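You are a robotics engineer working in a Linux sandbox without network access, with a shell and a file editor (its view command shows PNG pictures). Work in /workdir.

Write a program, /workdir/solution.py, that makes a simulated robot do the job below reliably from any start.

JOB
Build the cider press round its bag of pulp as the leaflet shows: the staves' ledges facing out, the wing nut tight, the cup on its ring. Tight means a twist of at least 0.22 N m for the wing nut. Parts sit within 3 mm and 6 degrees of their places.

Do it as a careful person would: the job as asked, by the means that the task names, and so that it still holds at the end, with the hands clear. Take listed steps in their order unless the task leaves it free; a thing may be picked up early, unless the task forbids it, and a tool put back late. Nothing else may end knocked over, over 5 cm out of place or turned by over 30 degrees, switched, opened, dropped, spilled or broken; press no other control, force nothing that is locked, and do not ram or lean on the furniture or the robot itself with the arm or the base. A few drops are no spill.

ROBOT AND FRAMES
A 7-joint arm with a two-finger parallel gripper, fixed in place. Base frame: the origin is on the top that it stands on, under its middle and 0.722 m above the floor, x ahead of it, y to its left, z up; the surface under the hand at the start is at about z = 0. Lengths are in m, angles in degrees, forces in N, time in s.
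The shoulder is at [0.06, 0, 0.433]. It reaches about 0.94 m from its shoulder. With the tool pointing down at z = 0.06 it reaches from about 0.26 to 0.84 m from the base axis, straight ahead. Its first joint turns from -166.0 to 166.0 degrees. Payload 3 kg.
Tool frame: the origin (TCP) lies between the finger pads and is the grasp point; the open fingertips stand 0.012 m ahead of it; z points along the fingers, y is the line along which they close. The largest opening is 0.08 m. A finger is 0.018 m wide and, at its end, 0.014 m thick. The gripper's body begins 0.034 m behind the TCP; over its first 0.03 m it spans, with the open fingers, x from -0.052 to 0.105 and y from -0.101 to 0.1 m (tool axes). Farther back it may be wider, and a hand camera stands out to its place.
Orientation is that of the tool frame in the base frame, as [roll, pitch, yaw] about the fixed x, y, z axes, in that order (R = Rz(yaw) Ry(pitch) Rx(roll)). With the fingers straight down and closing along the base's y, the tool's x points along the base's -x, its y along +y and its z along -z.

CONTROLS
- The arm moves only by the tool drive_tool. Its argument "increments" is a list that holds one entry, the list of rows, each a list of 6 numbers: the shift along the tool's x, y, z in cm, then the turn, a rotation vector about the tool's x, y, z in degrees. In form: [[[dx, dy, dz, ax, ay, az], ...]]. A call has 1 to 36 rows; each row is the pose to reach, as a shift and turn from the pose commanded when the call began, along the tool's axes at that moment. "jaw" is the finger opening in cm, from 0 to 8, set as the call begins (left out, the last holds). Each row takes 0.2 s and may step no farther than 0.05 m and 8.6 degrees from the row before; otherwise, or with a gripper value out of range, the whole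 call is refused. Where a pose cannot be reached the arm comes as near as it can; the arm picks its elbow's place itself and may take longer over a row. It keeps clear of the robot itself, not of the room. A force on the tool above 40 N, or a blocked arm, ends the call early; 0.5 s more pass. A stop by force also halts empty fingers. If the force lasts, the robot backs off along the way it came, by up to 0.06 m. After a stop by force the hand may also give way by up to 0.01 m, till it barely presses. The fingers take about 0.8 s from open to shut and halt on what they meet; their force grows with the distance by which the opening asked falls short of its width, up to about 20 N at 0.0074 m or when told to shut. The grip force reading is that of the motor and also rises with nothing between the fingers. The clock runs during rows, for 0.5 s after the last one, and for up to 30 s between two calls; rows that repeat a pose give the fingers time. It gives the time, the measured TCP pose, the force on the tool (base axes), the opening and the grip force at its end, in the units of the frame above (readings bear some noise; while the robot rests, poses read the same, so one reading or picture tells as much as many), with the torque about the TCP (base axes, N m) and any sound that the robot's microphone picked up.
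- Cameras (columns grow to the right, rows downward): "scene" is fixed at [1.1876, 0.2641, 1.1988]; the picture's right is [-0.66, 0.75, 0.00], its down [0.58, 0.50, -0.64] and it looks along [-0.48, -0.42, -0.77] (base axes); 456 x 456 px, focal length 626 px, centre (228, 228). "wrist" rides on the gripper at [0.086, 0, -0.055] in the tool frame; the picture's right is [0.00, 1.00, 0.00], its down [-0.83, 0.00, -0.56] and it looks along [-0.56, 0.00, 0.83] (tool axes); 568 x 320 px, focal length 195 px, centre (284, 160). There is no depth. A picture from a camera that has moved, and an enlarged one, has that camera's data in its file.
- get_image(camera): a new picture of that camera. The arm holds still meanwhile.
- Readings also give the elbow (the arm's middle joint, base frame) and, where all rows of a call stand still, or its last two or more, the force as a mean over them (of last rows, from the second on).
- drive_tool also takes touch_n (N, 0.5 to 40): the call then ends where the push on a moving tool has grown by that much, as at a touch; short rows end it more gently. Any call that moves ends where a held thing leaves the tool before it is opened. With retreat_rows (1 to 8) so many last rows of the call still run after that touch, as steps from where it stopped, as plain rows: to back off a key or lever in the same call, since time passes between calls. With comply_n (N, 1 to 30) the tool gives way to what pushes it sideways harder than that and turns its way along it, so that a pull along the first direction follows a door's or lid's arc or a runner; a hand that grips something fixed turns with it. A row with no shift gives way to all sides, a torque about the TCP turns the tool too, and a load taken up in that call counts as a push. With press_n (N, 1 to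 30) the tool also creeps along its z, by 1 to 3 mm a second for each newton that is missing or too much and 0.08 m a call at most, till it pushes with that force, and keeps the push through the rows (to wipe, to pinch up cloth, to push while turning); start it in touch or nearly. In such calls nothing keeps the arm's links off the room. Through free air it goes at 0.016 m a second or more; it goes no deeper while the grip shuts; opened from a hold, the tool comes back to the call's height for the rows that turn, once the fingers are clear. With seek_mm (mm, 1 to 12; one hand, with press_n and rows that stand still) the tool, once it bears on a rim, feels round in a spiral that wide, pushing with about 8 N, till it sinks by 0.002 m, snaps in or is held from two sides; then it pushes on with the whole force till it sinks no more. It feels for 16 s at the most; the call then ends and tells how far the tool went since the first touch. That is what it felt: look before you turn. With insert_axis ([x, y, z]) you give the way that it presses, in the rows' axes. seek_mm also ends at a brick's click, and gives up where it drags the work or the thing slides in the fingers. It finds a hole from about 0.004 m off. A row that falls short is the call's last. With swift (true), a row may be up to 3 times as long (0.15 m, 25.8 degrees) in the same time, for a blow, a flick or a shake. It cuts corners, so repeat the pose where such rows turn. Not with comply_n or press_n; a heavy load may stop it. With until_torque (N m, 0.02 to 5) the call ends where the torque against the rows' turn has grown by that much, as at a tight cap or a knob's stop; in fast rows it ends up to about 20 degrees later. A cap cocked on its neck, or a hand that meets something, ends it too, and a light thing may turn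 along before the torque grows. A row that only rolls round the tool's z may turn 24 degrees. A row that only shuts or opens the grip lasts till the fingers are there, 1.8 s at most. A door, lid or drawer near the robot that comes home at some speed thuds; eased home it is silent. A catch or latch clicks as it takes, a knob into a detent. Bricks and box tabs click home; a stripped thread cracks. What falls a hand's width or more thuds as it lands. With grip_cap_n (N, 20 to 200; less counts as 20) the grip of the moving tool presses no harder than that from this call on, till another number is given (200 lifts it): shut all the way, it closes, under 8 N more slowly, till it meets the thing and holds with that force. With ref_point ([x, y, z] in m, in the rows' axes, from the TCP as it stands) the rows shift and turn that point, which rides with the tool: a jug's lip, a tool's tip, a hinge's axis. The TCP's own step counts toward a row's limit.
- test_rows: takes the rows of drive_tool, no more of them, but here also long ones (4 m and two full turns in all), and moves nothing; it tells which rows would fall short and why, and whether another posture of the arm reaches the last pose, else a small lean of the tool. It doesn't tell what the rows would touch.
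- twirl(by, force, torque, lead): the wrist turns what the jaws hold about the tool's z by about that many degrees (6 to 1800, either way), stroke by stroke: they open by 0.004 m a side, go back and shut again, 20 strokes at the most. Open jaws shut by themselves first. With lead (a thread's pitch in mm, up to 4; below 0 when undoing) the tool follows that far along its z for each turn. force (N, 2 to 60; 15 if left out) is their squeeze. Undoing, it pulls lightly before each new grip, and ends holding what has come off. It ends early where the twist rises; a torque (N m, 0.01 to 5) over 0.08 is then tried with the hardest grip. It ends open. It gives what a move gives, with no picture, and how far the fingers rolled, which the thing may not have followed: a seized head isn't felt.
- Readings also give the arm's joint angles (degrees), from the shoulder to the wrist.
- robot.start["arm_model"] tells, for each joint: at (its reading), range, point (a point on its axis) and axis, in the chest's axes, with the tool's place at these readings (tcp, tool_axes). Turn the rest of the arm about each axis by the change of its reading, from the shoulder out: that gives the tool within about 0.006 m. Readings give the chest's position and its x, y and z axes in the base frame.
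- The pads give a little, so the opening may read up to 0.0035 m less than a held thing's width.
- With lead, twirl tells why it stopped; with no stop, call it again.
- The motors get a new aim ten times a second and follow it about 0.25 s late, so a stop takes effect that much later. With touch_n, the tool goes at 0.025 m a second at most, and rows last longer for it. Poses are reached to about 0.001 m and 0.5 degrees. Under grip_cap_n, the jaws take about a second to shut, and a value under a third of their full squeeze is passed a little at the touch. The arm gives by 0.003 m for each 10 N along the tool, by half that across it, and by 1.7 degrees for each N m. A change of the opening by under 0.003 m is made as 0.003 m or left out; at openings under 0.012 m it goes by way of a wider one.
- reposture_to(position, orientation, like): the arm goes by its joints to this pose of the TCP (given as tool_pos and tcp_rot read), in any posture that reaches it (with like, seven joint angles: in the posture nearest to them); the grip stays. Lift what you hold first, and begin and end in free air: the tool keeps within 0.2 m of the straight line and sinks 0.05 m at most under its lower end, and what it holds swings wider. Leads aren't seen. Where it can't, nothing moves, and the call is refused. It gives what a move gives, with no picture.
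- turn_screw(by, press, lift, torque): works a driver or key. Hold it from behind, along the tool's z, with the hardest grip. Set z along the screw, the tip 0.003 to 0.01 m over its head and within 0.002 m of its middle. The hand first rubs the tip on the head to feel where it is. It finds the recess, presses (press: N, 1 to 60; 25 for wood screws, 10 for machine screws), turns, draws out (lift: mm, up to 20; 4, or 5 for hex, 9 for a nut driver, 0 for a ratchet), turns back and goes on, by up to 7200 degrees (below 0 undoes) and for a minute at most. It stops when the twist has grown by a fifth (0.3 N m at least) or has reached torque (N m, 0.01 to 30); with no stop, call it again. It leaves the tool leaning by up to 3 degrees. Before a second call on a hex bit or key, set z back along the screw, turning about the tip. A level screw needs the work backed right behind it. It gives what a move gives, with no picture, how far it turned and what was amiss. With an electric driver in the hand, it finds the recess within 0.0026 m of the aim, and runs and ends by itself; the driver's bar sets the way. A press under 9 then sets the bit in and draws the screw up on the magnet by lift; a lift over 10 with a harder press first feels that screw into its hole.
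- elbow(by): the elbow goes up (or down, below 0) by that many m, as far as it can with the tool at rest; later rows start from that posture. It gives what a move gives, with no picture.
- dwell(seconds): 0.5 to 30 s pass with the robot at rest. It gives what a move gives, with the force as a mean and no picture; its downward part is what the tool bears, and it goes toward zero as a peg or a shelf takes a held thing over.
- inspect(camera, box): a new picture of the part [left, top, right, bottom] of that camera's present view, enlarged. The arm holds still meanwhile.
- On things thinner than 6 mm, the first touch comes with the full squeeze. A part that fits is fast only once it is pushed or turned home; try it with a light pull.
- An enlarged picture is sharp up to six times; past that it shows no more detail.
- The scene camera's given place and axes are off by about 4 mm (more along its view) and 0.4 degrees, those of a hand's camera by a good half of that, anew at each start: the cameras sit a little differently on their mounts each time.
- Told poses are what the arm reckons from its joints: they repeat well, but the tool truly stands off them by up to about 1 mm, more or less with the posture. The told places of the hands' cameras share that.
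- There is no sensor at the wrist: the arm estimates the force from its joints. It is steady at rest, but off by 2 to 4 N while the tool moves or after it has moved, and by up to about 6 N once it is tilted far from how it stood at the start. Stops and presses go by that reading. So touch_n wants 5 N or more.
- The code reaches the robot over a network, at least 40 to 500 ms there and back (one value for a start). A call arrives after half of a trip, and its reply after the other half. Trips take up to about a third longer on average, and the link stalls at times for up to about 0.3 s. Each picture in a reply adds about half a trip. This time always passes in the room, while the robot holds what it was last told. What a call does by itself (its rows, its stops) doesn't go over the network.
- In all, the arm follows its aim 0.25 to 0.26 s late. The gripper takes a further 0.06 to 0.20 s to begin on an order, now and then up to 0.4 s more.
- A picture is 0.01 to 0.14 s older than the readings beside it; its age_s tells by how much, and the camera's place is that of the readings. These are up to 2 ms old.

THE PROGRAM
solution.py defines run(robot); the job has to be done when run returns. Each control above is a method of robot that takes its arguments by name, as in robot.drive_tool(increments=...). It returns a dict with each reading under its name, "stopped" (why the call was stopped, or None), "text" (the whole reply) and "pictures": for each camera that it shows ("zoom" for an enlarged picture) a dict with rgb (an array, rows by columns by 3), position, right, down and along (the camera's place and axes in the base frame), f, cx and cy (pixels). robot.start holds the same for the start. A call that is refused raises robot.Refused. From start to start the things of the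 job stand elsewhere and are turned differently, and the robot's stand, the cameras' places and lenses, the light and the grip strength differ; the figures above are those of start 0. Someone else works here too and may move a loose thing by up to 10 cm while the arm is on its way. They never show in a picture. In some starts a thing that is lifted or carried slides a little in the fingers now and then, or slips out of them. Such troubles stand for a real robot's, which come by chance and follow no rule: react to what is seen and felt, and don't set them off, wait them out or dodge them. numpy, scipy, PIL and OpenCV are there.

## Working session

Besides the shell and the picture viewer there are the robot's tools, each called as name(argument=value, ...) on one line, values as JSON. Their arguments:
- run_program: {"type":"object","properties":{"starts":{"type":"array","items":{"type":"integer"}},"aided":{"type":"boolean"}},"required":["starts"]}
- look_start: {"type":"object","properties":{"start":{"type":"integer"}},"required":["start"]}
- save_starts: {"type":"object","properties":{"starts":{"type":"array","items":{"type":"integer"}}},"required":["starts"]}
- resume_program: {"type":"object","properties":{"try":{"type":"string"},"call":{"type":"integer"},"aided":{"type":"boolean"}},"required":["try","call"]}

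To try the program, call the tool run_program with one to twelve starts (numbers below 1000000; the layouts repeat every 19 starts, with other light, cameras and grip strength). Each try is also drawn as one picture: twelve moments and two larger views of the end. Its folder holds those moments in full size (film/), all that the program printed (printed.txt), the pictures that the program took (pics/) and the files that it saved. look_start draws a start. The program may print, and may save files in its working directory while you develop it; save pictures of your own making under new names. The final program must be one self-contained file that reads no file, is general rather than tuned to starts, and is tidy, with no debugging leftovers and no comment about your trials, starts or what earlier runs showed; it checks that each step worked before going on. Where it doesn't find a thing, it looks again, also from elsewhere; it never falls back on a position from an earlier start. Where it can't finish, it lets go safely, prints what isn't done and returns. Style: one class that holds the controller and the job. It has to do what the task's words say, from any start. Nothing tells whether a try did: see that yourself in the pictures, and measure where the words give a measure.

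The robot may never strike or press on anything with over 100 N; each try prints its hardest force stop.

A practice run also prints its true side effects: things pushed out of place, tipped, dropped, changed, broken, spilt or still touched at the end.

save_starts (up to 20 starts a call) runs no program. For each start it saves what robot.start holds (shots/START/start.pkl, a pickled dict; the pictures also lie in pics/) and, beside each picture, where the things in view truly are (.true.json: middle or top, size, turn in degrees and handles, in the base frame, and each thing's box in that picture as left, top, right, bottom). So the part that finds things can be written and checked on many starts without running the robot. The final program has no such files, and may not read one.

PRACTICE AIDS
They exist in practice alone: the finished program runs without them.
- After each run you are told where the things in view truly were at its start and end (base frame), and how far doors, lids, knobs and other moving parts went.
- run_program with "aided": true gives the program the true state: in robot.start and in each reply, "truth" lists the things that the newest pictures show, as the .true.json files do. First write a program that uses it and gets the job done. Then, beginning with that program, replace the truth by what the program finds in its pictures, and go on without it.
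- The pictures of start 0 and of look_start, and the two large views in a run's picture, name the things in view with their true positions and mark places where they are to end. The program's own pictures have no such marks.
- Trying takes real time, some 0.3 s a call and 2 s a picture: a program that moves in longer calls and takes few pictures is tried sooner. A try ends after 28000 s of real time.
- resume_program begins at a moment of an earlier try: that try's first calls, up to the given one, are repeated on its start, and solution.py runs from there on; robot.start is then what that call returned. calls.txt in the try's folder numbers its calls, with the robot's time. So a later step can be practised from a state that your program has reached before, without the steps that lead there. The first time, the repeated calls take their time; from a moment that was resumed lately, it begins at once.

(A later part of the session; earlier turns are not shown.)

```bash
cd /workdir; cut -c1-260 runs/018_start14/x.txt
```

```text
nut [  0.7   0.9 209.2][-0.1 -0.2 46.3] 0.0022 [['press sta', [517.0, 89.0, 120.0], -134.0], ['packing b', [522.0, 121.0, 193.0], 45.0], ['packing b', [551.0, 93.0, 193.0], 43.0], ['iron disc', [536.0, 109.0, 209.0], 125.0]]
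grip 21.2 [-0.03 -0.33  0.12]
nut [  0.6   1.  208.6][   0.1    0.3 -137.9] 0.0015 [['press sta', [517.0, 89.0, 120.0], -134.0], ['packing b', [522.0, 121.0, 193.0], 45.0], ['packing b', [551.0, 93.0, 193.0], 43.0], ['iron disc', [536.0, 109.0, 209.0], 125.0]]
grip 20.6 [ 0.36 -0.07  0.01]
  q7 95 Tz 0.16 F [1.3 4.  2.5] slip -0.2 0.74 0.0286 [-134.0, 45.0, 43.0, 125.0] []
nut [  0.9   0.9 207.1][-0.2 -0.2 31.2] 0.0001 [['press sta', [517.0, 89.0, 120.0], -134.0], ['packing b', [522.0, 121.0, 193.0], 45.0], ['packing b', [551.0, 93.0, 193.0], 43.0], ['iron disc', [536.0, 109.0, 209.0], 125.0]]
grip 21.3 [ 0.06 -0.3   0.02]
  q7 -64 Tz 0.14 F [-1.  -2.3  2.7] slip -0.2 0.75 0.0286 [-134.0, 45.0, 43.0, 125.0] []
  q7 -55 Tz 0.09 F [-0.1 -0.8  2.7] slip -0.2 0.77 0.0286 [-134.0, 45.0, 43.0, 125.0] []
  q7 -45 Tz 0.07 F [ 2.5 -0.5  1.8] slip -0.1 0.78 0.0286 [-134.0, 45.0, 43.0, 125.0] []
  q7 -37 Tz 0.15 F [-0.7  0.   1.5] slip -0.1 0.76 0.0286 [-134.0, 45.0, 43.0, 125.0] []
  q7 -28 Tz -0.07 F [-1.  -0.2  3.4] slip -0.2 0.73 0.0286 [-134.0, 45.0, 43.0, 125.0] []
  q7 -18 Tz -0.12 F [ 0.5 -1.3  2.7] slip -0.1 0.74 0.0286 [-134.0, 45.0, 43.0, 125.0] []
  q7 -9 Tz 0.01 F [ 1.  -0.4  0.7] slip -0.3 0.74 0.0286 [-134.0, 45.0, 43.0, 125.0] []
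  q7 -1 Tz 0.08 F [ 3.5 -2.1  2.9] slip -0.2 0.74 0.0286 [-134.0, 45.0, 43.0, 125.0] []
  q7 8 Tz -0.04 F [ 1.5 -3.8  2.3] slip -0.3 0.72 0.0286 [-134.0, 45.0, 43.0, 125.0] []
  q7 18 Tz 0.07 F [ 3.5 -0.7  0. ] slip -0.3 0.75 0.0286 [-134.0, 45.0, 43.0, 125.0] []
  q7 26 Tz 0.03 F [ 1.4 -2.2 -0.3] slip -0.3 0.73 0.0286 [-134.0, 45.0, 43.0, 125.0] []
  q7 34 Tz -0.06 F [ 3.  -1.1  1. ] slip -0.1 0.76 0.0286 [-134.0, 45.0, 43.0, 125.0] []
  q7 43 Tz -0.13 F [ 1.2 -0.3 -0.2] slip -0.2 0.75 0.0286 [-134.0, 45.0, 43.0, 125.0] []
  q7 52 Tz 0.07 F [ 0.1 -3.9 -1. ] slip -0.1 0.71 0.0286 [-134.0, 45.0, 43.0, 125.0] []
  q7 61 Tz 0.05 F [ 0.4 -0.1 -3.3] slip -0.1 0.76 0.0286 [-134.0, 45.0, 43.0, 125.0] []
  q7 69 Tz 0.04 F [-4.4 -1.1 -2.1] slip -0.1 0.75 0.0286 [-134.0, 45.0, 43.0, 125.0] []
  q7 77 Tz 0.11 F [-4.3 -1.1  0.1] slip -0.2 0.70 0.0286 [-134.0, 45.0, 43.0, 125.0] []
  q7 86 Tz 0.07 F [ 2.2  0.  -5.5] slip -0.2 0.71 0.0286 [-134.0, 45.0, 43.0, 125.0] []
  q7 95 Tz 0.11 F [-3.2 -0.8 -3.1] slip -0.4 0.75 0.0286 [-134.0, 45.0, 43.0, 125.0] []
nut [  1.1   0.8 206.2][   0.3    0.1 -158.8] -0.0008 [['press sta', [517.0, 89.0, 120.0], -134.0], ['packing b', [522.0, 121.0, 193.0], 45.0], ['packing b', [551.0, 93.0, 193.0], 43.0], ['iron disc', [536.0, 109.0, 209.0], 125.0]]
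grip 20.8 [0.4 0.  0.1]
  q7 -58 Tz 0.20 F [-0.6 -0.6  1. ] slip -0.1 0.77 0.0286 [-134.0, 45.0, 43.0, 125.0] []
  q7 -49 Tz 0.06 F [ 0.8 -1.7  3.8] slip -0.1 0.78 0.0286 [-134.0, 45.0, 43.0, 125.0] []
  q7 -39 Tz -0.13 F [ 0.5 -1.3  2.5] slip -0.2 0.76 0.0286 [-134.0, 45.0, 43.0, 125.0] []
  q7 -31 Tz -0.13 F [ 1.7 -0.4  1.9] slip -0.2 0.74 0.0286 [-134.0, 45.0, 43.0, 125.0] []
  q7 -22 Tz 0.23 F [ 4.2 -0.5 -2.4] slip -0.1 0.70 0.0286 [-134.0, 45.0, 43.0, 125.0] []
  q7 -13 Tz 0.06 F [ 3.   0.8 -1.8] slip -0.3 0.71 0.0286 [-134.0, 45.0, 43.0, 125.0] []
  q7 -5 Tz 0.12 F [ 2.   1.2 -3.4] slip -0.2 0.74 0.0286 [-134.0, 45.0, 43.0, 125.0] []
  q7 4 Tz 0.16 F [ 1.7 -1.8 -0.2] slip -0.3 0.71 0.0286 [-134.0, 45.0, 43.0, 125.0] []
  q7 13 Tz -0.02 F [ 3.4  2.8 -3.4] slip -0.3 0.77 0.0286 [-134.0, 45.0, 43.0, 125.0] []
  q7 21 Tz 0.09 F [ 1.5  2.8 -3.6] slip -0.3 0.77 0.0286 [-134.0, 45.0, 43.0, 125.0] []
  q7 30 Tz 0.10 F [-0.6  2.3 -3.3] slip -0.1 0.77 0.0286 [-134.0, 45.0, 43.0, 125.0] []
  q7 38 Tz 0.01 F [ 2.9  2.5 -3.4] slip -0.2 0.76 0.0286 [-134.0, 45.0, 43.0, 125.0] []
  q7 47 Tz 0.12 F [-0.9  2.1 -2.6] slip -0.2 0.74 0.0286 [-134.0, 45.0, 43.0, 125.0] []
  q7 56 Tz 0.00 F [ 0.2  1.8 -2. ] slip -0.1 0.76 0.0286 [-134.0, 45.0, 43.0, 125.0] []
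  q7 64 Tz 0.07 F [ 2.3  2.4 -1.2] slip -0.1 0.74 0.0286 [-134.0, 45.0, 43.0, 125.0] []
  q7 73 Tz 0.05 F [ 1.1  4.1 -0.4] slip -0.2 0.73 0.0286 [-134.0, 45.0, 43.0, 125.0] []
  q7 82 Tz -0.01 F [-0.8  4.6 -1.5] slip -0.2 0.70 0.0286 [-134.0, 45.0, 43.0, 125.0] []
  q7 90 Tz 0.17 F [ 0.9  2.8 -0.8] slip -0.4 0.76 0.0286 [-134.0, 45.0, 43.0, 125.0] []
nut [  1.2   0.8 205.4][-0.2 -0.1 21.2] -0.0016 [['press sta', [517.0, 89.0, 120.0], -134.0], ['packing b', [522.0, 121.0, 193.0], 45.0], ['packing b', [551.0, 93.0, 193.0], 43.0], ['iron disc', [536.0, 109.0, 209.0], 125.0]]
grip 20.7 [ 0.14 -0.34  0.02]
  q7 -60 Tz 0.04 F [-3.2  0.3  2.7] slip -0.1 0.75 0.0286 [-134.0, 45.0, 43.0, 125.0] []
  q7 -51 Tz 0.21 F [ 0.3 -2.6  1.9] slip -0.1 0.76 0.0286 [-134.0, 45.0, 43.0, 125.0] []
  q7 -42 Tz 0.18 F [ 0.  -0.5  2.4] slip -0.2 0.76 0.0286 [-134.0, 45.0, 43.0, 125.0] []
  q7 -33 Tz 0.18 F [ 1.2 -1.1  1.1] slip -0.2 0.72 0.0286 [-134.0, 45.0, 43.0, 125.0] []
  q7 -24 Tz 0.17 F [-0.9 -0.9  1. ] slip -0.1 0.71 0.0286 [-134.0, 45.0, 43.0, 125.0] []
  q7 -16 Tz 0.44 F [ 1.3 -2.1  1.9] slip -0.3 0.72 0.0286 [-134.0, 45.0, 43.0, 125.0] []
  q7 -8 Tz 0.54 F [1.3 1.4 0.5] slip 30.7 0.42 0.0293 [-134.0, 45.0, 43.0, 125.0] []
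  q7 1 Tz 0.31 F [ 3.5 -0.5  0.7] slip 15.1 0.71 0.03 [-134.0, 45.0, 43.0, 124.0] []
  q7 10 Tz 0.06 F [-0.6 -0.8  1.4] slip 27.6 0.41 0.0298 [-134.0, 45.0, 43.0, 124.0] []
  q7 18 Tz -0.04 F [-0.4  1.7  1.8] slip 34.6 0.75 0.0286 [-134.0, 45.0, 43.0, 124.0] []
  q7 26 Tz 0.59 F [ 0.6  3.7 -0.4] slip 0.3 0.39 0.029 [-134.0, 45.0, 43.0, 124.0] []
  q7 34 Tz 1.04 F [-0.1  1.3  0.1] slip 30.1 0.27 0.0293 [-134.0, 45.0, 43.0, 124.0] []
  q7 42 Tz 1.53 F [ 1.  -0.8  1. ] slip 29.1 0.30 0.0305 [-134.0, 45.0, 43.0, 124.0] []
time: 1275.3
tool_pos: [0.5355, 0.109, 0.2354]
tcp_rot: [-179.3, -0.2, 119.3]
ft_force: [1.0, -0.8, 1.0]
ft_torque: [0.09, -0.13, 1.53]
width: 0.0305
grip_force: 21.0
joint angles: [85.3, 30.7, -69.9, 136.3, 45.2, 42.6, 42.2]
elbow: [0.1521, 0.1789, 0.69]
joints allow a turn about the tool's z of: [80.0, -280.0]
chest position: [-0.0001, 0.0, 0.4329]
chest axes: [[1.0, 0.0, 0.0], [0.0, 1.0, 0.0], [0.0, 0.0, 1.0]]
[['press sta', [517.0, 88.0, 120.0], -134.0], ['packing b', [522.0, 121.0, 193.0], 45.0], ['packing b', [551.0, 93.0, 193.0], 43.0], ['iron disc', [536.0, 109.0, 209.0], 124.0]]
```

```bash
cd /workdir; grep -h -E "refused|swing off|did not get" runs/01[3-7]*/printed.txt | cut -c1-330 | head -30; grep -n -E "STOP" runs/017*/printed.txt | grep -v "torque grew" | cut -c1-260
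```

```text
   swing off 5.06 [-60.  12. -17. 111.  -9.  72. -37.] [-65.  12. -12. 111. -10.  72. -36.] None
   swing off 3.27 [-86. -17.   8. 143.  -2.  72. -12.] [-89. -17.  11. 143.  -1.  72. -12.] None
   swing off 3.18 [ 16. -11. -15. 140. -26.  56. -66.] [ 13. -11. -12. 140. -25.  56. -66.] None
   swing off 7.62 [ 33.  -4.  11. 130.   8.  72.  18.] [ 41.  -4.   4. 130.   7.  72.  18.] None
   swing off 3.47 [ 25.  23. -28. 154.  62.  12. -17.] [ 29.  23. -31. 154.  63.  13. -18.] None
   swing off 9.2 [  5.   0.  34. 158.  47.  84. -68.] [ -4.   0.  43. 158.  47.  84. -68.] None
   swing off 5.7 [   8.   27.   32.  148.  122.  -16. -126.] [   9.   27.   29.  147.  127.  -16. -132.] None
   swing off 5.41 [  5.  22.  29. 157.  64.  -6. -62.] [  6.  23.  28. 156.  70.  -5. -67.] None
   swing off 3.28 [  30.    4.   -0.  141.   -4.   60. -186.] [  34.    4.   -3.  141.   -4.   60. -186.] None
   swing off 5.12 [ 36.  10.  -7. 132.   2.  63.   1.] [ 41.  10. -12. 132.   3.  64.   0.] None
   swing off 3.47 [ 84. -11. -10. 143.  24.  43.  95.] [ 88. -12. -13. 143.  22.  43.  96.] None
   swing off 3.53 [ 35. -46. -58. 148. -28.  81.  39.] [ 38. -49. -60. 148. -31.  83.  42.] None
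   swing off 3.32 [33. 49. 29. 59. -5. 73. 59.] [31. 50. 33. 59. -7. 73. 60.] None
   swing off 8.01 [ 49.  -4.  -4. 130.   7.  72.  18.] [ 41.  -4.   4. 130.   7.  72.  18.] None
   swing off 3.8 [  82.   43.   -2.   79.    4.   67. -172.] [  85.   44.   -6.   79.    6.   67. -174.] None
   swing off 5.98 [ 102.    6.  -10.  129.    1.   65. -180.] [ 108.    6.  -16.  129.    1.   65. -180.] None
   swing off 10.84 [ 104.    3.  -49.  130.    5.   58. -173.] [ 114.    4.  -60.  130.    6.   58. -174.] None
   swing off 4.25 [  90.   26.    2.  117.    0.   66. -179.] [  94.   26.   -2.  117.    2.   66. -180.] None
   swing off 6.7 [  91.    8.    2.  148.   -2.   24. -136.] [  98.    8.   -4.  148.    0.   24. -138.] None
   swing off 5.22 [  91.   20.    2.  146.   -5.   13. -134.] [  95.   20.   -2.  146.    0.   13. -138.] None
   swing off 4.2 [  94.   27.   -0.  140.   -3.   12. -105.] [  97.   27.   -2.  140.    1.   13. -108.] None
   swing off 3.64 [ 89.  31.   2. 131.  -0.  17. -82.] [ 91.  31.   1. 131.   3.  18. -84.] None
   swing off 3.21 [ 91.  26.   1. 132.   1.  21. -82.] [ 94.  27.  -2. 132.   4.  21. -84.] None
   swing off 3.69 [ 87.   7.   3. 148.  -0.  26. -83.] [ 90.   7.  -1. 148.   0.  25. -84.] None
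   swing off 3.82 [ 89.  19.   5. 146.  -4.  14. -76.] [ 93.  19.   2. 147.  -1.  14. -78.] None
   swing off 3.5 [  88.   15.    2.  135.   -1.   29. -113.] [  92.   15.   -2.  135.    1.   29. -114.] None
   swing off 3.76 [  88.   29.    2.  127.   -3.   24. -111.] [  91.   29.   -1.  127.    1.   24. -114.] None
   swing off 3.16 [  87.   34.    2.  125.   -3.   21. -112.] [  90.   34.   -0.  125.    0.   21. -114.] None
   swing off 4.17 [ 84. -12.  -9. 143.  24.  43.  95.] [ 88. -12. -13. 143.  22.  43.  96.] None
   swing off 3.63 [ 35. -46. -58. 149. -28.  81.  40.] [ 38. -49. -60. 148. -31.  83.  42.] None
runs/017_start13/printed.txt:577:  STOP 917.1 stopped in row 10: the force on the tool passed its limit at 45 N (the readings are from after the stop); the commanded pose is now the measured one 0.0 [2.3 0.2 0.1]
runs/017_start7/printed.txt:345:  STOP 589.9 the held thing left the tool; the commanded pose is now the measured one 0.0 [ 0.5 -1.2  1.9]
runs/017_start7/printed.txt:575:  STOP 1009.5 stopped in row 9: the held thing left the tool; the commanded pose is now the measured one 0.0 [0.9 0.7 2.1]
runs/017_start7/printed.txt:592:  STOP 1047.0 stopped in row 7: the held thing left the tool; the commanded pose is now the measured one 0.0 [-0.8 -0.7 -0.6]
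runs/017_start7/printed.txt:609:  STOP 1086.0 stopped in row 9: the held thing left the tool; the commanded pose is now the measured one 0.0 [ 2.1 -0.9  0.9]
```

```bash
cd /workdir; grep -h -E "refused|did not get" runs/01[3-7]*/printed.txt | cut -c1-400 | head -8; sed -n 555,600p runs/017_start13/printed.txt | cut -c1-230; echo; grep -E "^==|Setback|STOP|search" runs/017_start7/printed.txt | cut -c1-200 | tail -32
```

```text
refused [ 65.3  27.   19.5 132.3  39.3  31.4  48.6] [  76.94   43.9     6.51   92.93   16.79  100.35 -162.  ] it found no way there; nothing moved
refused [  52.7  -16.7  -23.1  142.5  -48.5   56.8 -149. ] [  86.44  -53.14  -92.66  162.18  -77.87   60.23 -105.35] it found no way there; nothing moved
refused [  66.8  -33.1  -55.5  152.8  -61.9   56.4 -128.1] [  86.44  -53.14  -92.66  162.18  -77.87   60.23 -105.35] it found no way there; nothing moved
refused [  75.3  -40.3  -72.8  157.7  -67.9   55.9 -117.7] [  86.44  -53.14  -92.66  162.18  -77.87   60.23 -105.35] it found no way there; nothing moved
Setback: the arm refused a posture: it found no way there; nothing moved.
refused [ -14.2   38.1   40.8  149.5  138.1  -26.8 -114.1] [-13.85 -15.49  43.56 140.33 114.24  -3.16  50.11] it found no way there; nothing moved
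refused [-16.1  11.7  44.4 145.1 124.8 -15.3 -30.8] [-13.85 -15.49  43.56 140.33 114.24  -3.16  50.11] it found no way there; nothing moved
refused [-16.1  11.7  44.4 145.1 124.8 -15.3 -30.8] [-14.98  -1.9   43.98 142.71 119.52  -9.23   9.66] it found no way there; nothing moved
   [view 166]
  stand moved [ 0.14  0.28 -0.25 -0.93 -0.74  0.4 ] support 0.77 80.58
   [view 167]
  line up [-0.28 -0.61  0.48] [0.21 0.02 0.38]
  held block change [ -0.3   -0.05   0.08  -0.21 -12.25  -1.62] support [0.8] 25.77 0.0193
   [view 168]
  stand moved [-0.07 -0.25  0.19 -0.61  0.73  0.83] support 0.83 84.96
   [view 169]
  line up [ 0.04  0.04 -0.23] [-0.01  0.27 -0.07]
  feel stopped in row 12: TOUCH short [-0.3  -0.    2.84] force [-0.2 -0.8  2. ]
  seated? [-0.17  0.04 -1.16]
  stand moved [-0.1   0.08 -0.22  1.28 -0.83 -1.41] support 0.84 111.45
   [view 170]
   [view 171]
  in seat [  0.2  19.7 173. ][-0.2  0.1  0.1] 0.0013 0.21 [0.83] 33.44
## state 12 time 897.2 cpu 97
== 897 block DRAG [161.1 278.6   9. ][ 0.   0.  92.5] to [161.1 383.6   9. ][ 0.   0.  92.5] 0.0 [109.  39. -22. 144. -38.  30.   0.] 1.0
  confirm block [161.4 279.3   9. ][ 0.   0.  92.6] moved [0.0007, 0.0801] support 0.76 34.98
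   [view 172]
  confirm block [151.7 277.2   2. ][ 1.4  3.1 90.3] moved [0.0122, 4.12] support 0.51 80.31
   [view 173]
  feel None short [ 0.47 -0.72  0.16] force [1.2 0.9 1. ]
  STOP 917.1 stopped in row 10: the force on the tool passed its limit at 45 N (the readings are from after the stop); the commanded pose is now the measured one 0.0 [2.3 0.2 0.1]
  dragged stopped in row 10: the force on the tool passed its limit at 45 N (the readings are from after the stop); the commanded pose is now the measured one [2.3 0.2 0.1]
  confirm block [151.4 382.1  -4.2][ 1.1  3.  90.9] moved [0.0044, 0.76] support 0.22 48.42
   [view 174]
   swing off 10.56 [107.  -4.  -3. 145. -29.  59.  42.] [117.  -4. -13. 145. -29.  59.  42.] None
   swing off 4.32 [ 86.   4. -52. 131.  35.  79. -12.] [ 90.   4. -57. 131.  35.  79. -12.] None
block [0.87] []
  search block False 4 [['[173.6 251.    9. ][ 0.   0.  92.2]', 0.87]]
   [view 175]
   [view 176]
   [view 177]
   [view 178]
== 931 block DRAG [173.6 251.    9. ][ 0.   0.  92.2] to [158.6 277.    9. ][ 0.   0.  92.2] 0.08 [  60.   35.    7.  142. -141.   14. -186.] 0.6
  confirm block [174.3 250.6   9. ][ 0.   0.  92.2] moved [0.0008, 0.083] support 0.85 33.82
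   [view 179]
  confirm block [174.1 250.4   9. ][ 0.   0.  92.6] moved [0.0002, 0.45] support 0.85 70.24
   [view 180]
  feel stopped in row 13: TOUCH short [-0.85 -1.18  5.05] force [ 1.  -0.8  2.3]
  dragged None [ 2.3 -1.4 10.2]
  confirm block [159.2 275.9   9. ][ 0.   0.  92.6] moved [0.0004, 0.0445] support 0.86 37.28
   [view 181]
== 958 block DRAG [159.2 275.9   9. ][ 0.   0.  92.6] to [159.2 350.9   9. ][ 0.   0.  92.6] 0.04 [101.  33. -19. 148.   4.  33. 102.] 1.0
   swing off 6.73 [ 89.   7. -10. 135.  -9.  70. 109.] [ 96.   8. -17. 135.  -8.  70. 108.] None
  confirm block [159.2 276.6   9. ][ 0.   0.  92.4] moved [0.0007, 0.12] support 0.82 36.25

  search block False 4 [['[ 418.  -112.8    9. ][  0.    0.  170.3]', 0.91]]
== 1024 block seat [ 418.  -112.8    9. ][  0.    0.  170.3] grip [-20.   0.  18.][180. -10.   0.] [-15.  38.  -2. 142.  -0.  10.  -6.] [109. -56. -96. 150. -69.  66.  42.] 1.0 cpu 59
  STOP 1047.0 stopped in row 7: the held thing left the tool; the commanded pose is now the measured one 0.0 [-0.8 -0.7 -0.6]
Setback: the block slipped out of the fingers.
  search block False 4 [['[ 441.5 -118.2    9. ][  0.    0.  171.5]', 0.91]]
== 1062 block seat [ 441.5 -118.2    9. ][  0.    0.  171.5] grip [20.  0. 18.][-180.  -10. -180.] [ -43.   44.   12.  132. -135.    6.  -72.] [109. -56. -96. 150. -69.  66.  42.] 1.0 cpu 61
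  STOP 1086.0 stopped in row 9: the held thing left the tool; the commanded pose is now the measured one 0.0 [ 2.1 -0.9  0.9]
Setback: the block slipped out of the fingers.
  search block False 4 [['[ 441.  -118.5    9. ][  0.    0.  167.2]', 0.91]]
== 1102 block seat [ 441.  -118.5    9. ][  0.    0.  167.2] grip [20.  0. 18.][-180.  -10. -180.] [ -41.   43.   11.  132. -135.    6.  -66.] [109. -56. -96. 150. -69.  66.  42.] 1.0 cpu 63
== 1156 block seat [ 332.  -222.5    9. ][  0.    0.  149.5] grip [20.  0. 18.][180.  10.   0.] [  -6.   42.  -19.  141.  137.   15. -126.] [ 114.  -59.  -96.  150.  -70.   68. -132.] 1.0 cpu 65
== 1202 disc seat [ 105.2 -164.6    9. ][ 0.   0.  44.7] grip [ 0.   0.  16.5][-180.   20. -140.] [ -85.   48.   -5.  142. -150.  -12.  -24.] [ -67.  -11.   92.  153.   20.   48. -180.] 1.0 cpu 67
== 1259 wing nut stage [ 242.6 -327.     9. ][   0.     0.  -147.4] grip [ 0.  0. 16.][180.  10. -25.] [ -88.   45.   27.  148.   39.  -14. -114.] [  7.  50.  -0. 118.   1.   2.   0.] 1.0 cpu 70
== 1303 wing nut seat [636.4  60.7   9. ][   0.    0. -150.] grip [ 0.  0. 20.][180.   0.   0.] [  6.  50.  -0. 112.   0.  18. -24.] [  97.  -64.  -84.  160.  -77.   69. -102.] 1.0 cpu 71
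  STOP 1627.9 stopped in row 4: the torque grew by the amount asked; the commanded pose is now the measured one 0.0284 [-2.6 -1.5  4.8]
== 1637 cup seat [ 156.4 -249.9    9. ][ 0.   0.  41.7] grip [ 0.  0. 26.][180.  30. 140.] [-142.   59.   28.  141. -149.   -2.   24.] [ -83.   65.   34.  156. -157.   19.   30.] 1.0 cpu 78
Setback: the cup slid in the fingers.
Setback: the arm refused a posture: it found no way there; nothing moved.
Setback: the arm refused a posture: it found no way there; nothing moved.
== 1705 cup seat [636.1  60.7   9. ][-0.   0.  23.3] grip [ 0.  0. 26.][-180.   30.  -20.] [   8.   60.   -3.   84.    4.   66. -180.] [ -83.   65.   34.  156. -157.   19.   30.] 1.0 cpu 84
Setback: the arm refused a posture: it found no way there; nothing moved.
Setback: the arm refused a posture: it found no way there; nothing moved.
Setback: the arm refused a posture: it found no way there; nothing moved.
Setback: the cup slid in the fingers.
== 1784 cup seat [649.6  45.1   9. ][   0.     0.  -129.7] grip [ 0.  0. 26.][180.  30. 120.] [  -3.   62.    7.   81.   -1.   67. -168.] [ -83.   65.   34.  156. -157.   19.   30.] 1.0 cpu 92
Setback: the arm refused a posture: it found no way there; nothing moved.
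Setback: the arm refused a posture: it found no way there; nothing moved.
Setback: the arm refused a posture: it found no way there; nothing moved.
Setback: the cup slid in the fingers.
== 1858 cup seat [634.8  59.5   9. ][ 0. -0. 93.] grip [ 0.  0. 26.][-180.   30. -100.] [   6.   59.   -2.   85.    8.   65. -174.] [ -83.   65.   34.  156. -157.   19.   30.] 1.0 cpu 99
Setback: the arm refused a posture: it found no way there; nothing moved.
Setback: the arm refused a posture: it found no way there; nothing moved.
```

```bash
cd /workdir; export OMP_NUM_THREADS=1 OPENBLAS_NUM_THREADS=1; python3 dev/t_views.py 017_start13 2 1 172 173 174 179; cat dev/t_views.py | head -30
```

```text
"""t_views.py run cols scale n1 n2 ... -> pics/views.png"""
import sys; sys.path.insert(0,'/workdir/dev')
from devlib import *
G=load(*ALL); globals().update(G)
def getview(run,n):
    d=pickle.load(open('%s/v%03d.pk'%(run,n),'rb')); v=Record(**d['view']); v.image=cv2.imread('%s/v%03d.png'%(run,n))[...,::-1].astype(np.float32)
    v.blockers=[Record(shape=finger_shape(round(2*(b*1000-27.5))),pose=v.tool) for b in d['blockers']]
    return v,[make_thing(*t) for t in d['things']],[make_thing(*t) for t in d['others']],d['tag']
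if __name__=='__main__':
    run=glob.glob('runs/%s*'%sys.argv[1])[0]; ims=[]
    for n in sys.argv[4:]:
        v,T,O,tag=getview(run,abs(int(n))); im=overlay(G,v,T if int(n)>0 else [],T+O,float(sys.argv[3])); cv2.putText(im,n+' '+tag,(4,16),0,.55,(0,255,255),1); ims.append(im)
    grid(ims,int(sys.argv[2]),'pics/views.png')
```

View /workdir/pics/views.png

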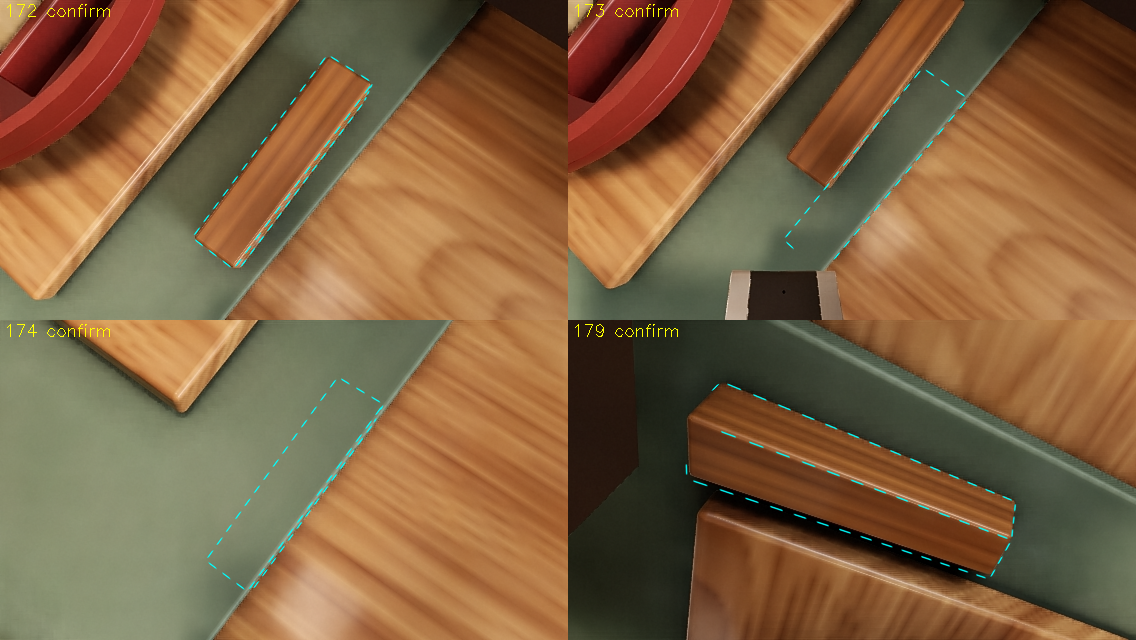

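```bash
cd /workdir; grep -h -E "refused \[" runs/017_start7/printed.txt | cut -c1-130 | awk '{print}' | sed -n 1,14p; grep -n -A3 -B12 "cup slid" runs/017_start7/printed.txt | grep -E "held|drop|slid|gripped" | cut -c1-200 | head -20; grep -h -E "refused \[" runs/0*/printed.txt | wc -l;  grep -c -E "refused \[" runs/0*/printed.txt | grep -v ":0"
```

```text
refused [ -4.9  24.8  25.7 115.8  62.1  14.3 -40.2] [ -30.29   -1.42   45.05  158.    128.36  -27.   -116.06] it found no way ther
refused [-15.   11.3  32.5 136.7  97.   -5.5 -79.9] [ -30.29   -1.42   45.05  158.    128.36  -27.   -116.06] it found no way ther
refused [   9.2   11.9   -0.1  134.9    0.9   43.2 -178.5] [   6.05   -8.93  -35.53  133.84 -121.32    4.52   22.59] it found no w
refused [   4.9   -8.8  -34.3  133.8 -121.9    4.4   23.4] [ -12.11  -11.74  -57.43  158.   -140.51  -12.76   71.42] it found no w
refused [ 61.3  21.7 -14.  129.  -10.3  28.2  87.4] [ 121.58    1.84  -82.23  149.85 -133.71  -14.89 -100.62] it found no way ther
refused [ 48.8  17.4  -4.1 138.8  -5.7  14.5  20.9] [ 87.33  -6.32 -15.7  158.   130.36 -20.33 -43.7 ] it found no way there; noth
refused [ 62.5   5.3  -4.7 149.   58.9  -3.3  -8.3] [ 87.33  -6.32 -15.7  158.   130.36 -20.33 -43.7 ] it found no way there; noth
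refused [ -28.6  -23.1   47.6  126.6   14.3   79.4 -195.4] [ -62.86   12.48   86.5   143.81  -19.     47.08 -168.  ] it found no w
refused [ -11.8   34.2  -22.4  146.  -141.2  -27.6  -26.2] [  11.99   -4.97  -52.75  154.08 -111.07   11.2   -62.15] it found no w
refused [-20.8  15.8  -1.2 149.7 -93.7  -5.6 -55.2] [ -54.73  -48.83   75.08  162.67   72.01   71.9  -156.  ] it found no way ther
refused [-20.8  15.8  -1.2 149.7 -93.7  -5.6 -55.2] [ -37.77  -16.51   36.94  156.19  -10.85   33.15 -105.6 ] it found no way ther
refused [ -69.6   35.6   33.8  148.8  140.9  -26.6 -133.8] [-90.33  -6.89  62.45 158.8  102.6   18.65 -87.9 ] it found no way ther
refused [-110.7  -45.4   90.   169.4   61.9   60.3  -40.4] [-72.53  34.47 109.4  146.66 -58.74  69.58 -42.  ] it found no way ther
refused [-69.4  27.7 100.6 154.1 -63.7  57.2 -35.9] [ -78.51   -3.32   81.41  125.41   16.98   61.79 -126.  ] it found no way ther
873-  gripped 0.0515 0.052 23.1 [-1.4 -1.9  1.6]
874-  held cup change [  0.59  -0.72  -3.54  56.04  82.61 -11.48] support [0.57, 0.71] 57.26 0.0515
876:Setback: the cup slid in the fingers.
877-  drop seat caution 1.0 room 0.0032 [ -77.   61.   35.  158. -155.   25.   36.]
927-  drop seat caution 1.0 room 0.0045 [ -82.   64.   34.  157. -156.   21.   30.]
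932-  drop stage caution 1.0 room 0.0167 [-22.  57.  16. 118. -42. -15. -12.]
933-  held cup change [ -1.71  -0.04  -1.93 -15.73 -74.85   8.19] support [0.6, 0.72] 57.24 0.0508
935:Setback: the cup slid in the fingers.
936-  drop stage caution 1.0 room 0.02 [-15.  55.  14. 119. -15. -13. -24.]
937-  held cup change [-0.03 -0.01 -0.08  6.57 -2.8   8.57] support [0.76] 57.24 0.0508
967-  drop seat caution 1.0 room 0.003 [ -83.   65.   34.  156. -157.   20.   30.]
972-  drop stage caution 1.0 room 0.0151 [-29.  59.  26. 119. -16. -13. -42.]
973-  held cup change [ 1.36 -1.8  -2.74 88.3  43.05 -3.34] support [0.59, 0.37, 0.72] 57.33 0.0515
975:Setback: the cup slid in the fingers.
976-  drop stage caution 1.0 room 0.02 [-18.  55.  19. 121.  -7. -12. -36.]
978-  held cup change [ 0.11  0.12 -0.03 -5.27  8.12  7.23] support [0.75] 57.32 0.0515
125
runs/009_start11/printed.txt:3
runs/010_start11/printed.txt:6
runs/012_start17/printed.txt:2
runs/012_start18/printed.txt:1
runs/015_start8/printed.txt:17
runs/017_start0/printed.txt:1
runs/017_start13/printed.txt:18
runs/017_start14/printed.txt:7
runs/017_start17/printed.txt:6
runs/017_start2/printed.txt:9
runs/017_start7/printed.txt:55
```

```bash
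cd /workdir; export OMP_NUM_THREADS=1 OPENBLAS_NUM_THREADS=1; cat > dev/t_ref.py <<'EOF'
import sys,re; sys.path.insert(0,'/workdir/dev')
from devlib import *
G=load(*ALL); globals().update(G)
np.set_printoptions(suppress=True,linewidth=200)
job=CiderPress.__new__(CiderPress); job.mat=make_thing('mat',shift(5,5,0)); cl=make_clutter([make_thing('pedestal',np.eye(4))]); far=make_clutter([make_thing('disc',shift(5,5,5))])
seen=set()
for f in sorted(glob.glob('runs/%s*/printed.txt'%(sys.argv[1] if len(sys.argv)>1 else '0'))):
    L=open(f).read().splitlines()
    for i,l in enumerate(L):
        m=re.match(r'refused \[(.*?)\] \[(.*?)\] (.*)',l)
        if m and L[i+1].startswith('Setback: the arm refused'):
            a,b=(np.array(x.split(),float) for x in m.groups()[:2]); k=tuple(b.round())
            if k in seen: continue
            seen.add(k); J=np.array([a,b]); P=link_poses(J)[:,7]
            print(f[5:16],a.round(),b.round(),'self',(job.arm_room(J,far)*1000).round(),'ped',(job.freedom(J,cl)*1000).round(),(P[1,:3,3]*1000).round(),m.group(3)[:20])
EOF
python3 dev/t_ref.py
```

```text
Traceback (most recent call last):
  File "/workdir/dev/t_ref.py", line 15, in <module>
    print(f[5:16],a.round(),b.round(),'self',(job.arm_room(J,far)*1000).round(),'ped',(job.freedom(J,cl)*1000).round(),(P[1,:3,3]*1000).round(),m.group(3)[:20])
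                                                                                       ~~~~~~~~~~~^^^^^^
  File "/tmp/_cat.py", line 1131, in freedom
    return np.minimum(self.air(link_poses(joints)[:, 7], clutter), self.arm_room(joints, clutter) + 0.012)
                      ~~~~~~~~^^^^^^^^^^^^^^^^^^^^^^^^^^^^^^^^^^^
  File "/tmp/_cat.py", line 1102, in air
    if self.held:
       ^^^^^^^^^
AttributeError: 'CiderPress' object has no attribute 'held'
```

```bash
cd /workdir; export OMP_NUM_THREADS=1 OPENBLAS_NUM_THREADS=1; sed -i 's/job=CiderPress.__new__(CiderPress);/job=CiderPress.__new__(CiderPress); job.held=None;/' dev/t_ref.py; python3 dev/t_ref.py; grep -h -B3 -A3 "did not get where" runs/017_start7/printed.txt | cut -c1-200 | head -20
```

```text
015_start8/ [  75.  -40.  -73.  158.  -68.   56. -118.] [  86.  -53.  -93.  162.  -78.   60. -105.] self [54. 15.] ped [66. 27.] [364.  56. 193.] it found no way ther
015_start8/ [-16.  12.  44. 145. 125. -15. -31.] [-15.  -2.  44. 143. 120.  -9.  10.] self [102. 119.] ped [114. 131.] [507. 125. 320.] it found no way ther
017_start13 [ -2.  12.  25. 144. 109. -11. -22.] [ 21.   0.   6. 143.  89.   2. -45.] self [106. 104.] ped [118. 116.] [547. 154. 321.] it found no way ther
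017_start7/ [ -95.   32.   56.  162. -151.   -1.   43.] [ -86.   39.   42.  164. -152.    7.   36.] self [26. 20.] ped [38. 32.] [263.  26. 120.] it found no way ther
017_start7/ [ -95.   34.   51.  162. -145.   -4.   30.] [ -89.   42.   39.  163. -152.    3.   30.] self [37. 17.] ped [49. 29.] [263.  25. 122.] it found no way ther
017_start7/ [ -92.   41.   42.  163. -149.    3.   28.] [ -90.   41.   41.  163. -150.    2.   29.] self [24. 21.] ped [36. 33.] [269.  23. 127.] it found no way ther
017_start7/ [ -95.   35.   51.  161. -149.   -5.   35.] [ -90.   43.   39.  162. -152.    2.   30.] self [37. 17.] ped [49. 29.] [264.  27. 123.] it found no way ther
017_start7/ [ -93.   42.   42.  163. -150.    2.   27.] [ -91.   42.   41.  162. -151.    2.   29.] self [23. 22.] ped [35. 34.] [270.  25. 129.] it found no way ther
017_start7/ [ -96.   35.   51.  162. -148.   -4.   33.] [ -90.   43.   39.  162. -152.    3.   30.] self [35. 17.] ped [47. 29.] [263.  27. 122.] it found no way ther
```

```bash
cd /workdir; for s in 13 14 17 2 7; do echo $s; grep -h -E "in seat" runs/017_start$s/printed.txt | tail -8 | cut -c1-100; done; grep -n -A32 "== .* block seat" runs/017_start14/printed.txt | grep -v view | tail -22 | cut -c1-170
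```

```text
13
  in seat [ -0.1   0.3 149.3][-0.2  0.5  0.3] 0.0008 0.65 [0.74] 87.75
  in seat [  1.1   0.1 146.9][-0.4  0.  -0. ] 0.0006 0.43 [0.91] 64.17
  in seat [ -2.4   0.4 145.9][  -1.    -0.6 -179.8] 0.0015 1.14 [0.88] 66.06
  in seat [  0.2  19.7 173. ][-0.2  0.1  0.1] 0.0013 0.21 [0.83] 33.44
  in seat [  0.  -18.3 174. ][-0.1  0.2  0.3] 0.0007 0.36 [0.78] 33.48
  in seat [ -0.   -0.5 194.3][-0.3 -0.2 19.8] 0.0006 0.36 [0.8] 40.29
  in seat [ -0.5  -0.3 214.7][-0.   0.4  3.5] 0.0014 0.38 [0.81] 76.65
  in seat [116.7  -0.   20.2][ -0.1   0.8 115. ] 0.0018 0.79 [0.85] 51.82
14
  in seat [  0.1   0.1 148.9][ 0.  -0.5  0.5] 0.0004 0.77 [0.72] 93.04
  in seat [  0.9   0.5 146.1][-0.2 -0.2  0.2] 0.0007 0.33 [0.79] 64.08
  in seat [ -1.4  -0.2 146.5][  -0.2   -1.5 -179.6] 0.001 1.6 [0.8] 64.24
  in seat [ -0.1  19.3 172.8][-0.2 -0.5 -0.3] 0.0012 0.64 [0.82] 33.39
  in seat [  0.5 -19.6 173.3][-0.2 -0.4 -0.4] 0.001 0.62 [0.82] 33.44
  in seat [ -0.2  -0.3 195. ][ -0.1   0.1 -39.9] 0.0011 0.14 [0.83] 37.77
  in seat [  0.5  -1.4 216. ][ 0.1  1.  83.9] 0.0013 0.96 [0.76] 77.87
  in seat [118.9  -0.6  18.6][  1.3  -0.1 -75. ] 0.0016 1.32 [0.58] 63.27
17
  in seat [  0.4   0.9 148.9][   0.2    0.3 -179.4] 0.0011 0.67 [0.76] 94.37
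  in seat [  0.2  -1.3 145.2][-0.2 -0.7 -0.1] 0.0017 0.77 [0.86] 69.14
  in seat [ -1.7   0.6 145.8][   0.1   -0.8 -179.6] 0.0009 0.86 [0.88] 64.2
  in seat [  0.4  19.  172.8][-0.  -0.4 -0. ] 0.0012 0.39 [0.84] 36.1
  in seat [ -0.2 -18.7 173. ][-0.1  1.   0.3] 0.0011 1.02 [0.85] 34.35
  in seat [ -0.3   0.2 194.5][  -0.     0.2 -160.2] 0.0006 0.17 [0.81] 37.23
  in seat [ -0.1  -0.3 215.4][  -0.1   -0.5 -128.6] 0.0007 0.47 [0.84] 77.69
  in seat [116.5   0.8  18.6][  -2.    -1.  -120.2] 0.0008 2.24 [0.81] 60.5
2
  in seat [  0.7   0.4 149.7][ 0.2 -0.7  0.3] 0.0014 0.75 [0.76] 92.54
  in seat [  2.6   0.8 146.2][ 0.6 -0.9  0.2] 0.0018 1.09 [0.82] 48.5
  in seat [  0.1   0.2 145.9][ -0.3  -0.2 179.8] 0.0011 0.45 [0.79] 47.83
  in seat [ -1.3  18.7 175.1][  -0.3    0.1 -179.3] 0.0018 0.78 [0.62] 36.45
  in seat [  0.2 -18.6 174.4][   0.3    0.1 -179.7] 0.0006 0.46 [0.69] 33.51
  in seat [ -0.7   0.2 194.9][   0.5    0.4 -140.2] 0.0013 0.63 [0.81] 36.46
  in seat [ -0.6   0.8 215.7][-0.2 -1.1 -4.1] 0.0013 1.15 [0.77] 78.96
  in seat [116.3   1.   19.8][-2.1 -1.5 35.1] 0.0024 2.59 [0.62] 56.81
7
  in seat [ 42.5 -43.3  64.6][ -0.1  -0.6 -44.8] 0.0011 0.64 [0.69, 0.32] 41.81
  in seat [  0.7  -1.1 148.8][  0.    0.3 179.8] 0.0013 0.38 [0.77] 97.53
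  in seat [  1.   -1.7 145. ][-0.8 -0.4 -0.2] 0.0021 0.91 [0.84] 42.12
  in seat [ -0.7  -1.3 146.9][   0.1   -0.6 -179. ] 0.002 1.19 [0.82] 62.83
  in seat [  0.6  18.6 172.7][   0.2    0.1 -179.6] 0.0015 0.49 [0.82] 33.47
  in seat [ -2.2 -19.4 172.7][   0.3   -0.5 -179.9] 0.0025 0.61 [0.81] 33.18
  in seat [ -0.8   0.5 194.1][  0.1  -0.5 -79.7] 0.001 0.49 [0.81] 40.46
  in seat [  0.9   0.2 215.3][ -0.2  -0.5 -50.5] 0.0011 0.51 [0.79] 76.59
554:== 804 block seat [373.6 -61.2   9. ][ 0.   0.  45.7] grip [-20.   0.  18.][180. -10.   0.] [ -57.   46.   20.  140. -137.    6. -132.] [ 23.  18.  -6. 132.  -5.  40.
555-  confirm block [373.5 -61.3   9. ][ 0.   0.  45.7] moved [0.0001, 0.0277] support 0.81 33.42
557-  confirm block [373.4 -61.3   9. ][ 0.   0.  45.7] moved [0.0002, 0.0083] support 0.91 68.05
559-  feel None short [-0.59  0.06 -0.4 ] force [-0.2  1.3  2. ]
560-  gripped 0.0194 0.02 20.5 [-0.1  1.3  1.7]
561-  held block change [ 0.5  -0.75  0.59 -0.93  0.64  8.01] support [0.76] 27.22 0.0194
563-  drop seat caution 1.0 room 0.0024 [ 23.  18.  -6. 132.  -6.  40. -24.]
564-refused [ -22.4   12.7   -2.7  137.8 -158.1  -28.5  -90.3] [-14.05   6.27  10.63 135.7  -82.26  13.64 -57.15] it found no way there; nothing moved
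565-   swing off 3.81 [ -2.  -0.  20. 134.  -6.  56. -24.] [ -6.  -0.  24. 134.  -6.  56. -24.] None
566-  held block change [-0.06 -0.01  0.14 -0.13  5.6  -2.8 ] support [0.78] 27.19 0.0194
568-  stand moved [ 0.79  0.03 -0.36  1.22  1.31 -2.93] support 0.75 118.82
570-  held block change [-0.14 -0.01 -0.09  0.17 -1.91 -1.16] support [0.79] 27.21 0.0194
572-  stand moved [-0.15  0.52 -0.1   2.06  1.35  3.82] support 0.62 110.49
574-  line up [-0.35 -0.   -0.25] [-0.26 -0.15 -0.21]
575-  feel stopped in row 12: TOUCH short [ 0.08 -0.41  3.04] force [-0.4 -0.9  3.6]
576-  seated? [-0.23 -0.36 -0.96]
577-  stand moved [-0.12 -0.8   0.25 -0.5   0.65 -1.59] support 0.77 101.71
580-  in seat [  0.5 -19.6 173.3][-0.2 -0.4 -0.4] 0.001 0.62 [0.82] 33.44
581-## state 13 time 848.8 cpu 51
582-== 849 disc seat [ 340.1 -172.9    9. ][ 0.   0.  46.8] grip [ 0.  0. 15.][180. -10. -60.] [ -3.  41. -16. 141. 137.  15.  42.] [ 19.  14.  -4. 135. -11.  38. -42.] 1
583-  confirm disc [ 342.9 -172.2    9. ][ 0.   0.  47.1] moved [0.0029, 0.32] support 0.82 40.1
585-  confirm disc [ 342.9 -172.     9. ][ 0.   0.  49.8] moved [0.0001, 2.69] support 0.8 80.62
```

```bash
cd /workdir; export OMP_NUM_THREADS=1 OPENBLAS_NUM_THREADS=1; sed -n 582,640p runs/017_start14/printed.txt | cut -c1-190 | grep -v "stand moved" | head -42
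```

```text
== 849 disc seat [ 340.1 -172.9    9. ][ 0.   0.  46.8] grip [ 0.  0. 15.][180. -10. -60.] [ -3.  41. -16. 141. 137.  15.  42.] [ 19.  14.  -4. 135. -11.  38. -42.] 1.0 cpu 53
  confirm disc [ 342.9 -172.2    9. ][ 0.   0.  47.1] moved [0.0029, 0.32] support 0.82 40.1
   [view 182]
  confirm disc [ 342.9 -172.     9. ][ 0.   0.  49.8] moved [0.0001, 2.69] support 0.8 80.62
   [view 183]
  feel None short [-0.28 -0.59  0.4 ] force [-1.  -1.   2.8]
  gripped 0.054 0.056 20.3 [-1.  -1.4  2.8]
  held disc change [ 0.41 -0.22 -0.39 -0.14  1.79  1.46] support [0.73] 37.23 0.054
   [view 184]
  drop seat caution 1.0 room 0.0029 [  9.  13.   2. 136.  14.  35.  54.]
refused [-61.1  18.5  41.4 152.1 112.4 -11.1  54.8] [ 32.92  -5.22 -22.41 136.56   8.43  52.78  60.  ] it found no way there; nothing moved
refused [-61.1  18.5  41.4 152.1 112.4 -11.1  54.8] [-14.09   6.64   9.5  144.33  60.42  20.84  57.4 ] it found no way there; nothing moved
  held disc change [-0.01  0.17 -0.04  7.3  -0.57 -1.61] support [0.7] 35.8 0.054
   [view 185]
   [view 186]
  held disc change [-0.11  0.16 -0.16  2.23  0.09  0.17] support [0.75] 35.79 0.054
   [view 187]
   [view 188]
  line up [-0.07  0.88  0.12] [-0.15 -0.29  0.09]
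  held disc change [ 0.01  0.    0.02 -0.23 -0.87  0.49] support [0.76] 35.8 0.054
   [view 189]
   [view 190]
  line up [ 0.05 -0.13  0.31] [-0.22 -0.36  0.05]
  feel stopped in row 36: TOUCH short [-1.09  0.13  4.8 ] force [-0.5  2.2  0. ]
  seated? [-0.83  0.01  0.8 ]
   [view 191]
   [view 192]
  in seat [ -0.2  -0.3 195. ][ -0.1   0.1 -39.9] 0.0011 0.14 [0.83] 37.77
## state 14 time 899.4 cpu 53
== 899 wing nut seat [ 193.9 -242.5    9. ][ 0.   0.  77.7] grip [ 0.  0. 20.][-180.    0. -180.] [ -73.   40.    1.  141. -144.    1.   -6.] [-58.  25.  69. 137. -38.  40.  54.] 1.0 cpu 54
   swing off 3.42 [  9. -63. -79. 159. -70.  69. -91.] [ 10. -66. -80. 159. -72.  71. -90.] None
   swing off 4.4 [ -48.   23.  -24.  149. -137.  -14.  -10.] [ -49.   23.  -23.  148. -140.  -14.   -6.] None
  confirm wing nut [ 195.5 -242.2    9. ][ 0.   0.  77.9] moved [0.0017, 0.2] support 0.78 75.44
   [view 193]
  confirm wing nut [ 195.8 -242.3    9. ][ 0.   0.  77.9] moved [0.0003, 0.0073] support 0.79 144.17
   [view 194]
  feel None short [-0.08 -0.54 -0.6 ] force [ 0.4 -1.   2.2]
  gripped 0.0286 0.03 21.1 [ 0.4 -1.   2.8]
  held wing nut change [ 0.26  0.25  0.18  1.4  -4.05  1.13] support [0.75] 56.7 0.0286
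   [view 195]
  drop seat caution 1.0 room 0.0127 [ -59.   26.   69.  137.  -39.   40. -126.]
   swing off 19.76 [ -15.    1.    0.  139. -107.  -27.  -45.] [ -35.    1.   20.  140. -106.  -27.  -46.] None
```

```bash
cd /workdir; cp -r dev /tmp/dev_bak_ctx6; cat > /tmp/e1.py <<'EOF'
import sys; sys.path.insert(0,'/workdir/dev')
from ed import *
# ---- dbg: log to file
sub('dbg','''def log(*a):
    print(*[str(_r(x)).replace(''','''import builtins,sys
_live=os.path.basename(os.getcwd())[:3].isdigit()
_out=open('log.txt','w') if _live else sys.stdout
def print(*a,**k):
    if _live and 'file' not in k: builtins.print(*a,file=_out,flush=True)
    builtins.print(*a,**k)
def log(*a):
    builtins.print(*[str(_r(x)).replace(''')
sub('dbg',"'TOUCH') for x in a],flush=True)","'TOUCH') for x in a],file=_out,flush=True)")
sub('dbg',"_n[0]+=1; print('   [view %d]'%_n[0])","_n[0]+=1; log('   [view %d]'%_n[0])")
sub('dbg',"    print('## state',","    log('## state',")
sub('dbg',"views[0].f>400: print(","views[0].f>400: log(")
sub('dbg',"    if job.stopped and 'changed by as much' not in job.stopped:","    if job.stopped and 'changed by as much' not in job.stopped and 'torque grew' not in job.stopped:")
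open('/workdir/dev/dbg.py','a').write('''def log_truth(job,tag=''):
    if 'truth' not in job.robot.start: return
    T=job.robot.get_image(camera='scene')['truth']+job.robot.get_image(camera='wrist')['truth']
    log('  truth',tag,sorted({(t['name'][-7:],*np.round(1000*np.array(t['centre'])).astype(int).tolist(),t.get('yaw')) for t in T if not tag or tag in t['name']},key=str))
''')
sub('p4b_grips','turn(Z, 90), 3.2, [(-9, 9, 0, 16)]','turn(Z, 90), 5.0, [(-9, 9, 0, 16)]')
sub('p4b_grips','''    distance = np.linalg.norm(carry(off, SHAPES[seat.name].centre) - SHAPES[seat.name].centre)
''','''    slip = carry(off, SHAPES[seat.name].centre) - SHAPES[seat.name].centre
    distance = np.linalg.norm(slip * (1, 1, 0.15 if seat.name == "wing nut" else 0.7))
''')
sub('p4b_grips','''    """Distance and angle by which a part at that pose is off its seat on the stand."""''',
 '''    """Distance and angle by which a part at that pose is off its seat; the nut may be anywhere on its thread."""''')
sub('p3_vision','''    views = sorted((v for v in views if in_frame(v, middle, -20)),''','''    views = sorted((v for v in views if in_frame(v, carry(thing.pose, thing.shape.marks)).mean() > 0.15),''')
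EOF
cat dev/ed.py; python3 /tmp/e1.py; sed -i 's/printed.txt/log.txt/' tools/res.sh; grep -n "printed" dev/*.py
```

```text
def sub(f,a,b,n=1):
    f='/workdir/dev/%s.py'%f
    s=open(f).read(); assert a in s,(f,a); open(f,'w').write(s.replace(a,b) if n==0 else s.replace(a,b,n))
def cut(f,a,b,new):
    f='/workdir/dev/%s.py'%f
    s=open(f).read(); i=s.index(a); j=s.index(b,i) if b else len(s); open(f,'w').write(s[:i]+new+s[j:])
dev/t_ref.py:7:for f in sorted(glob.glob('runs/%s*/printed.txt'%(sys.argv[1] if len(sys.argv)>1 else '0'))):
```

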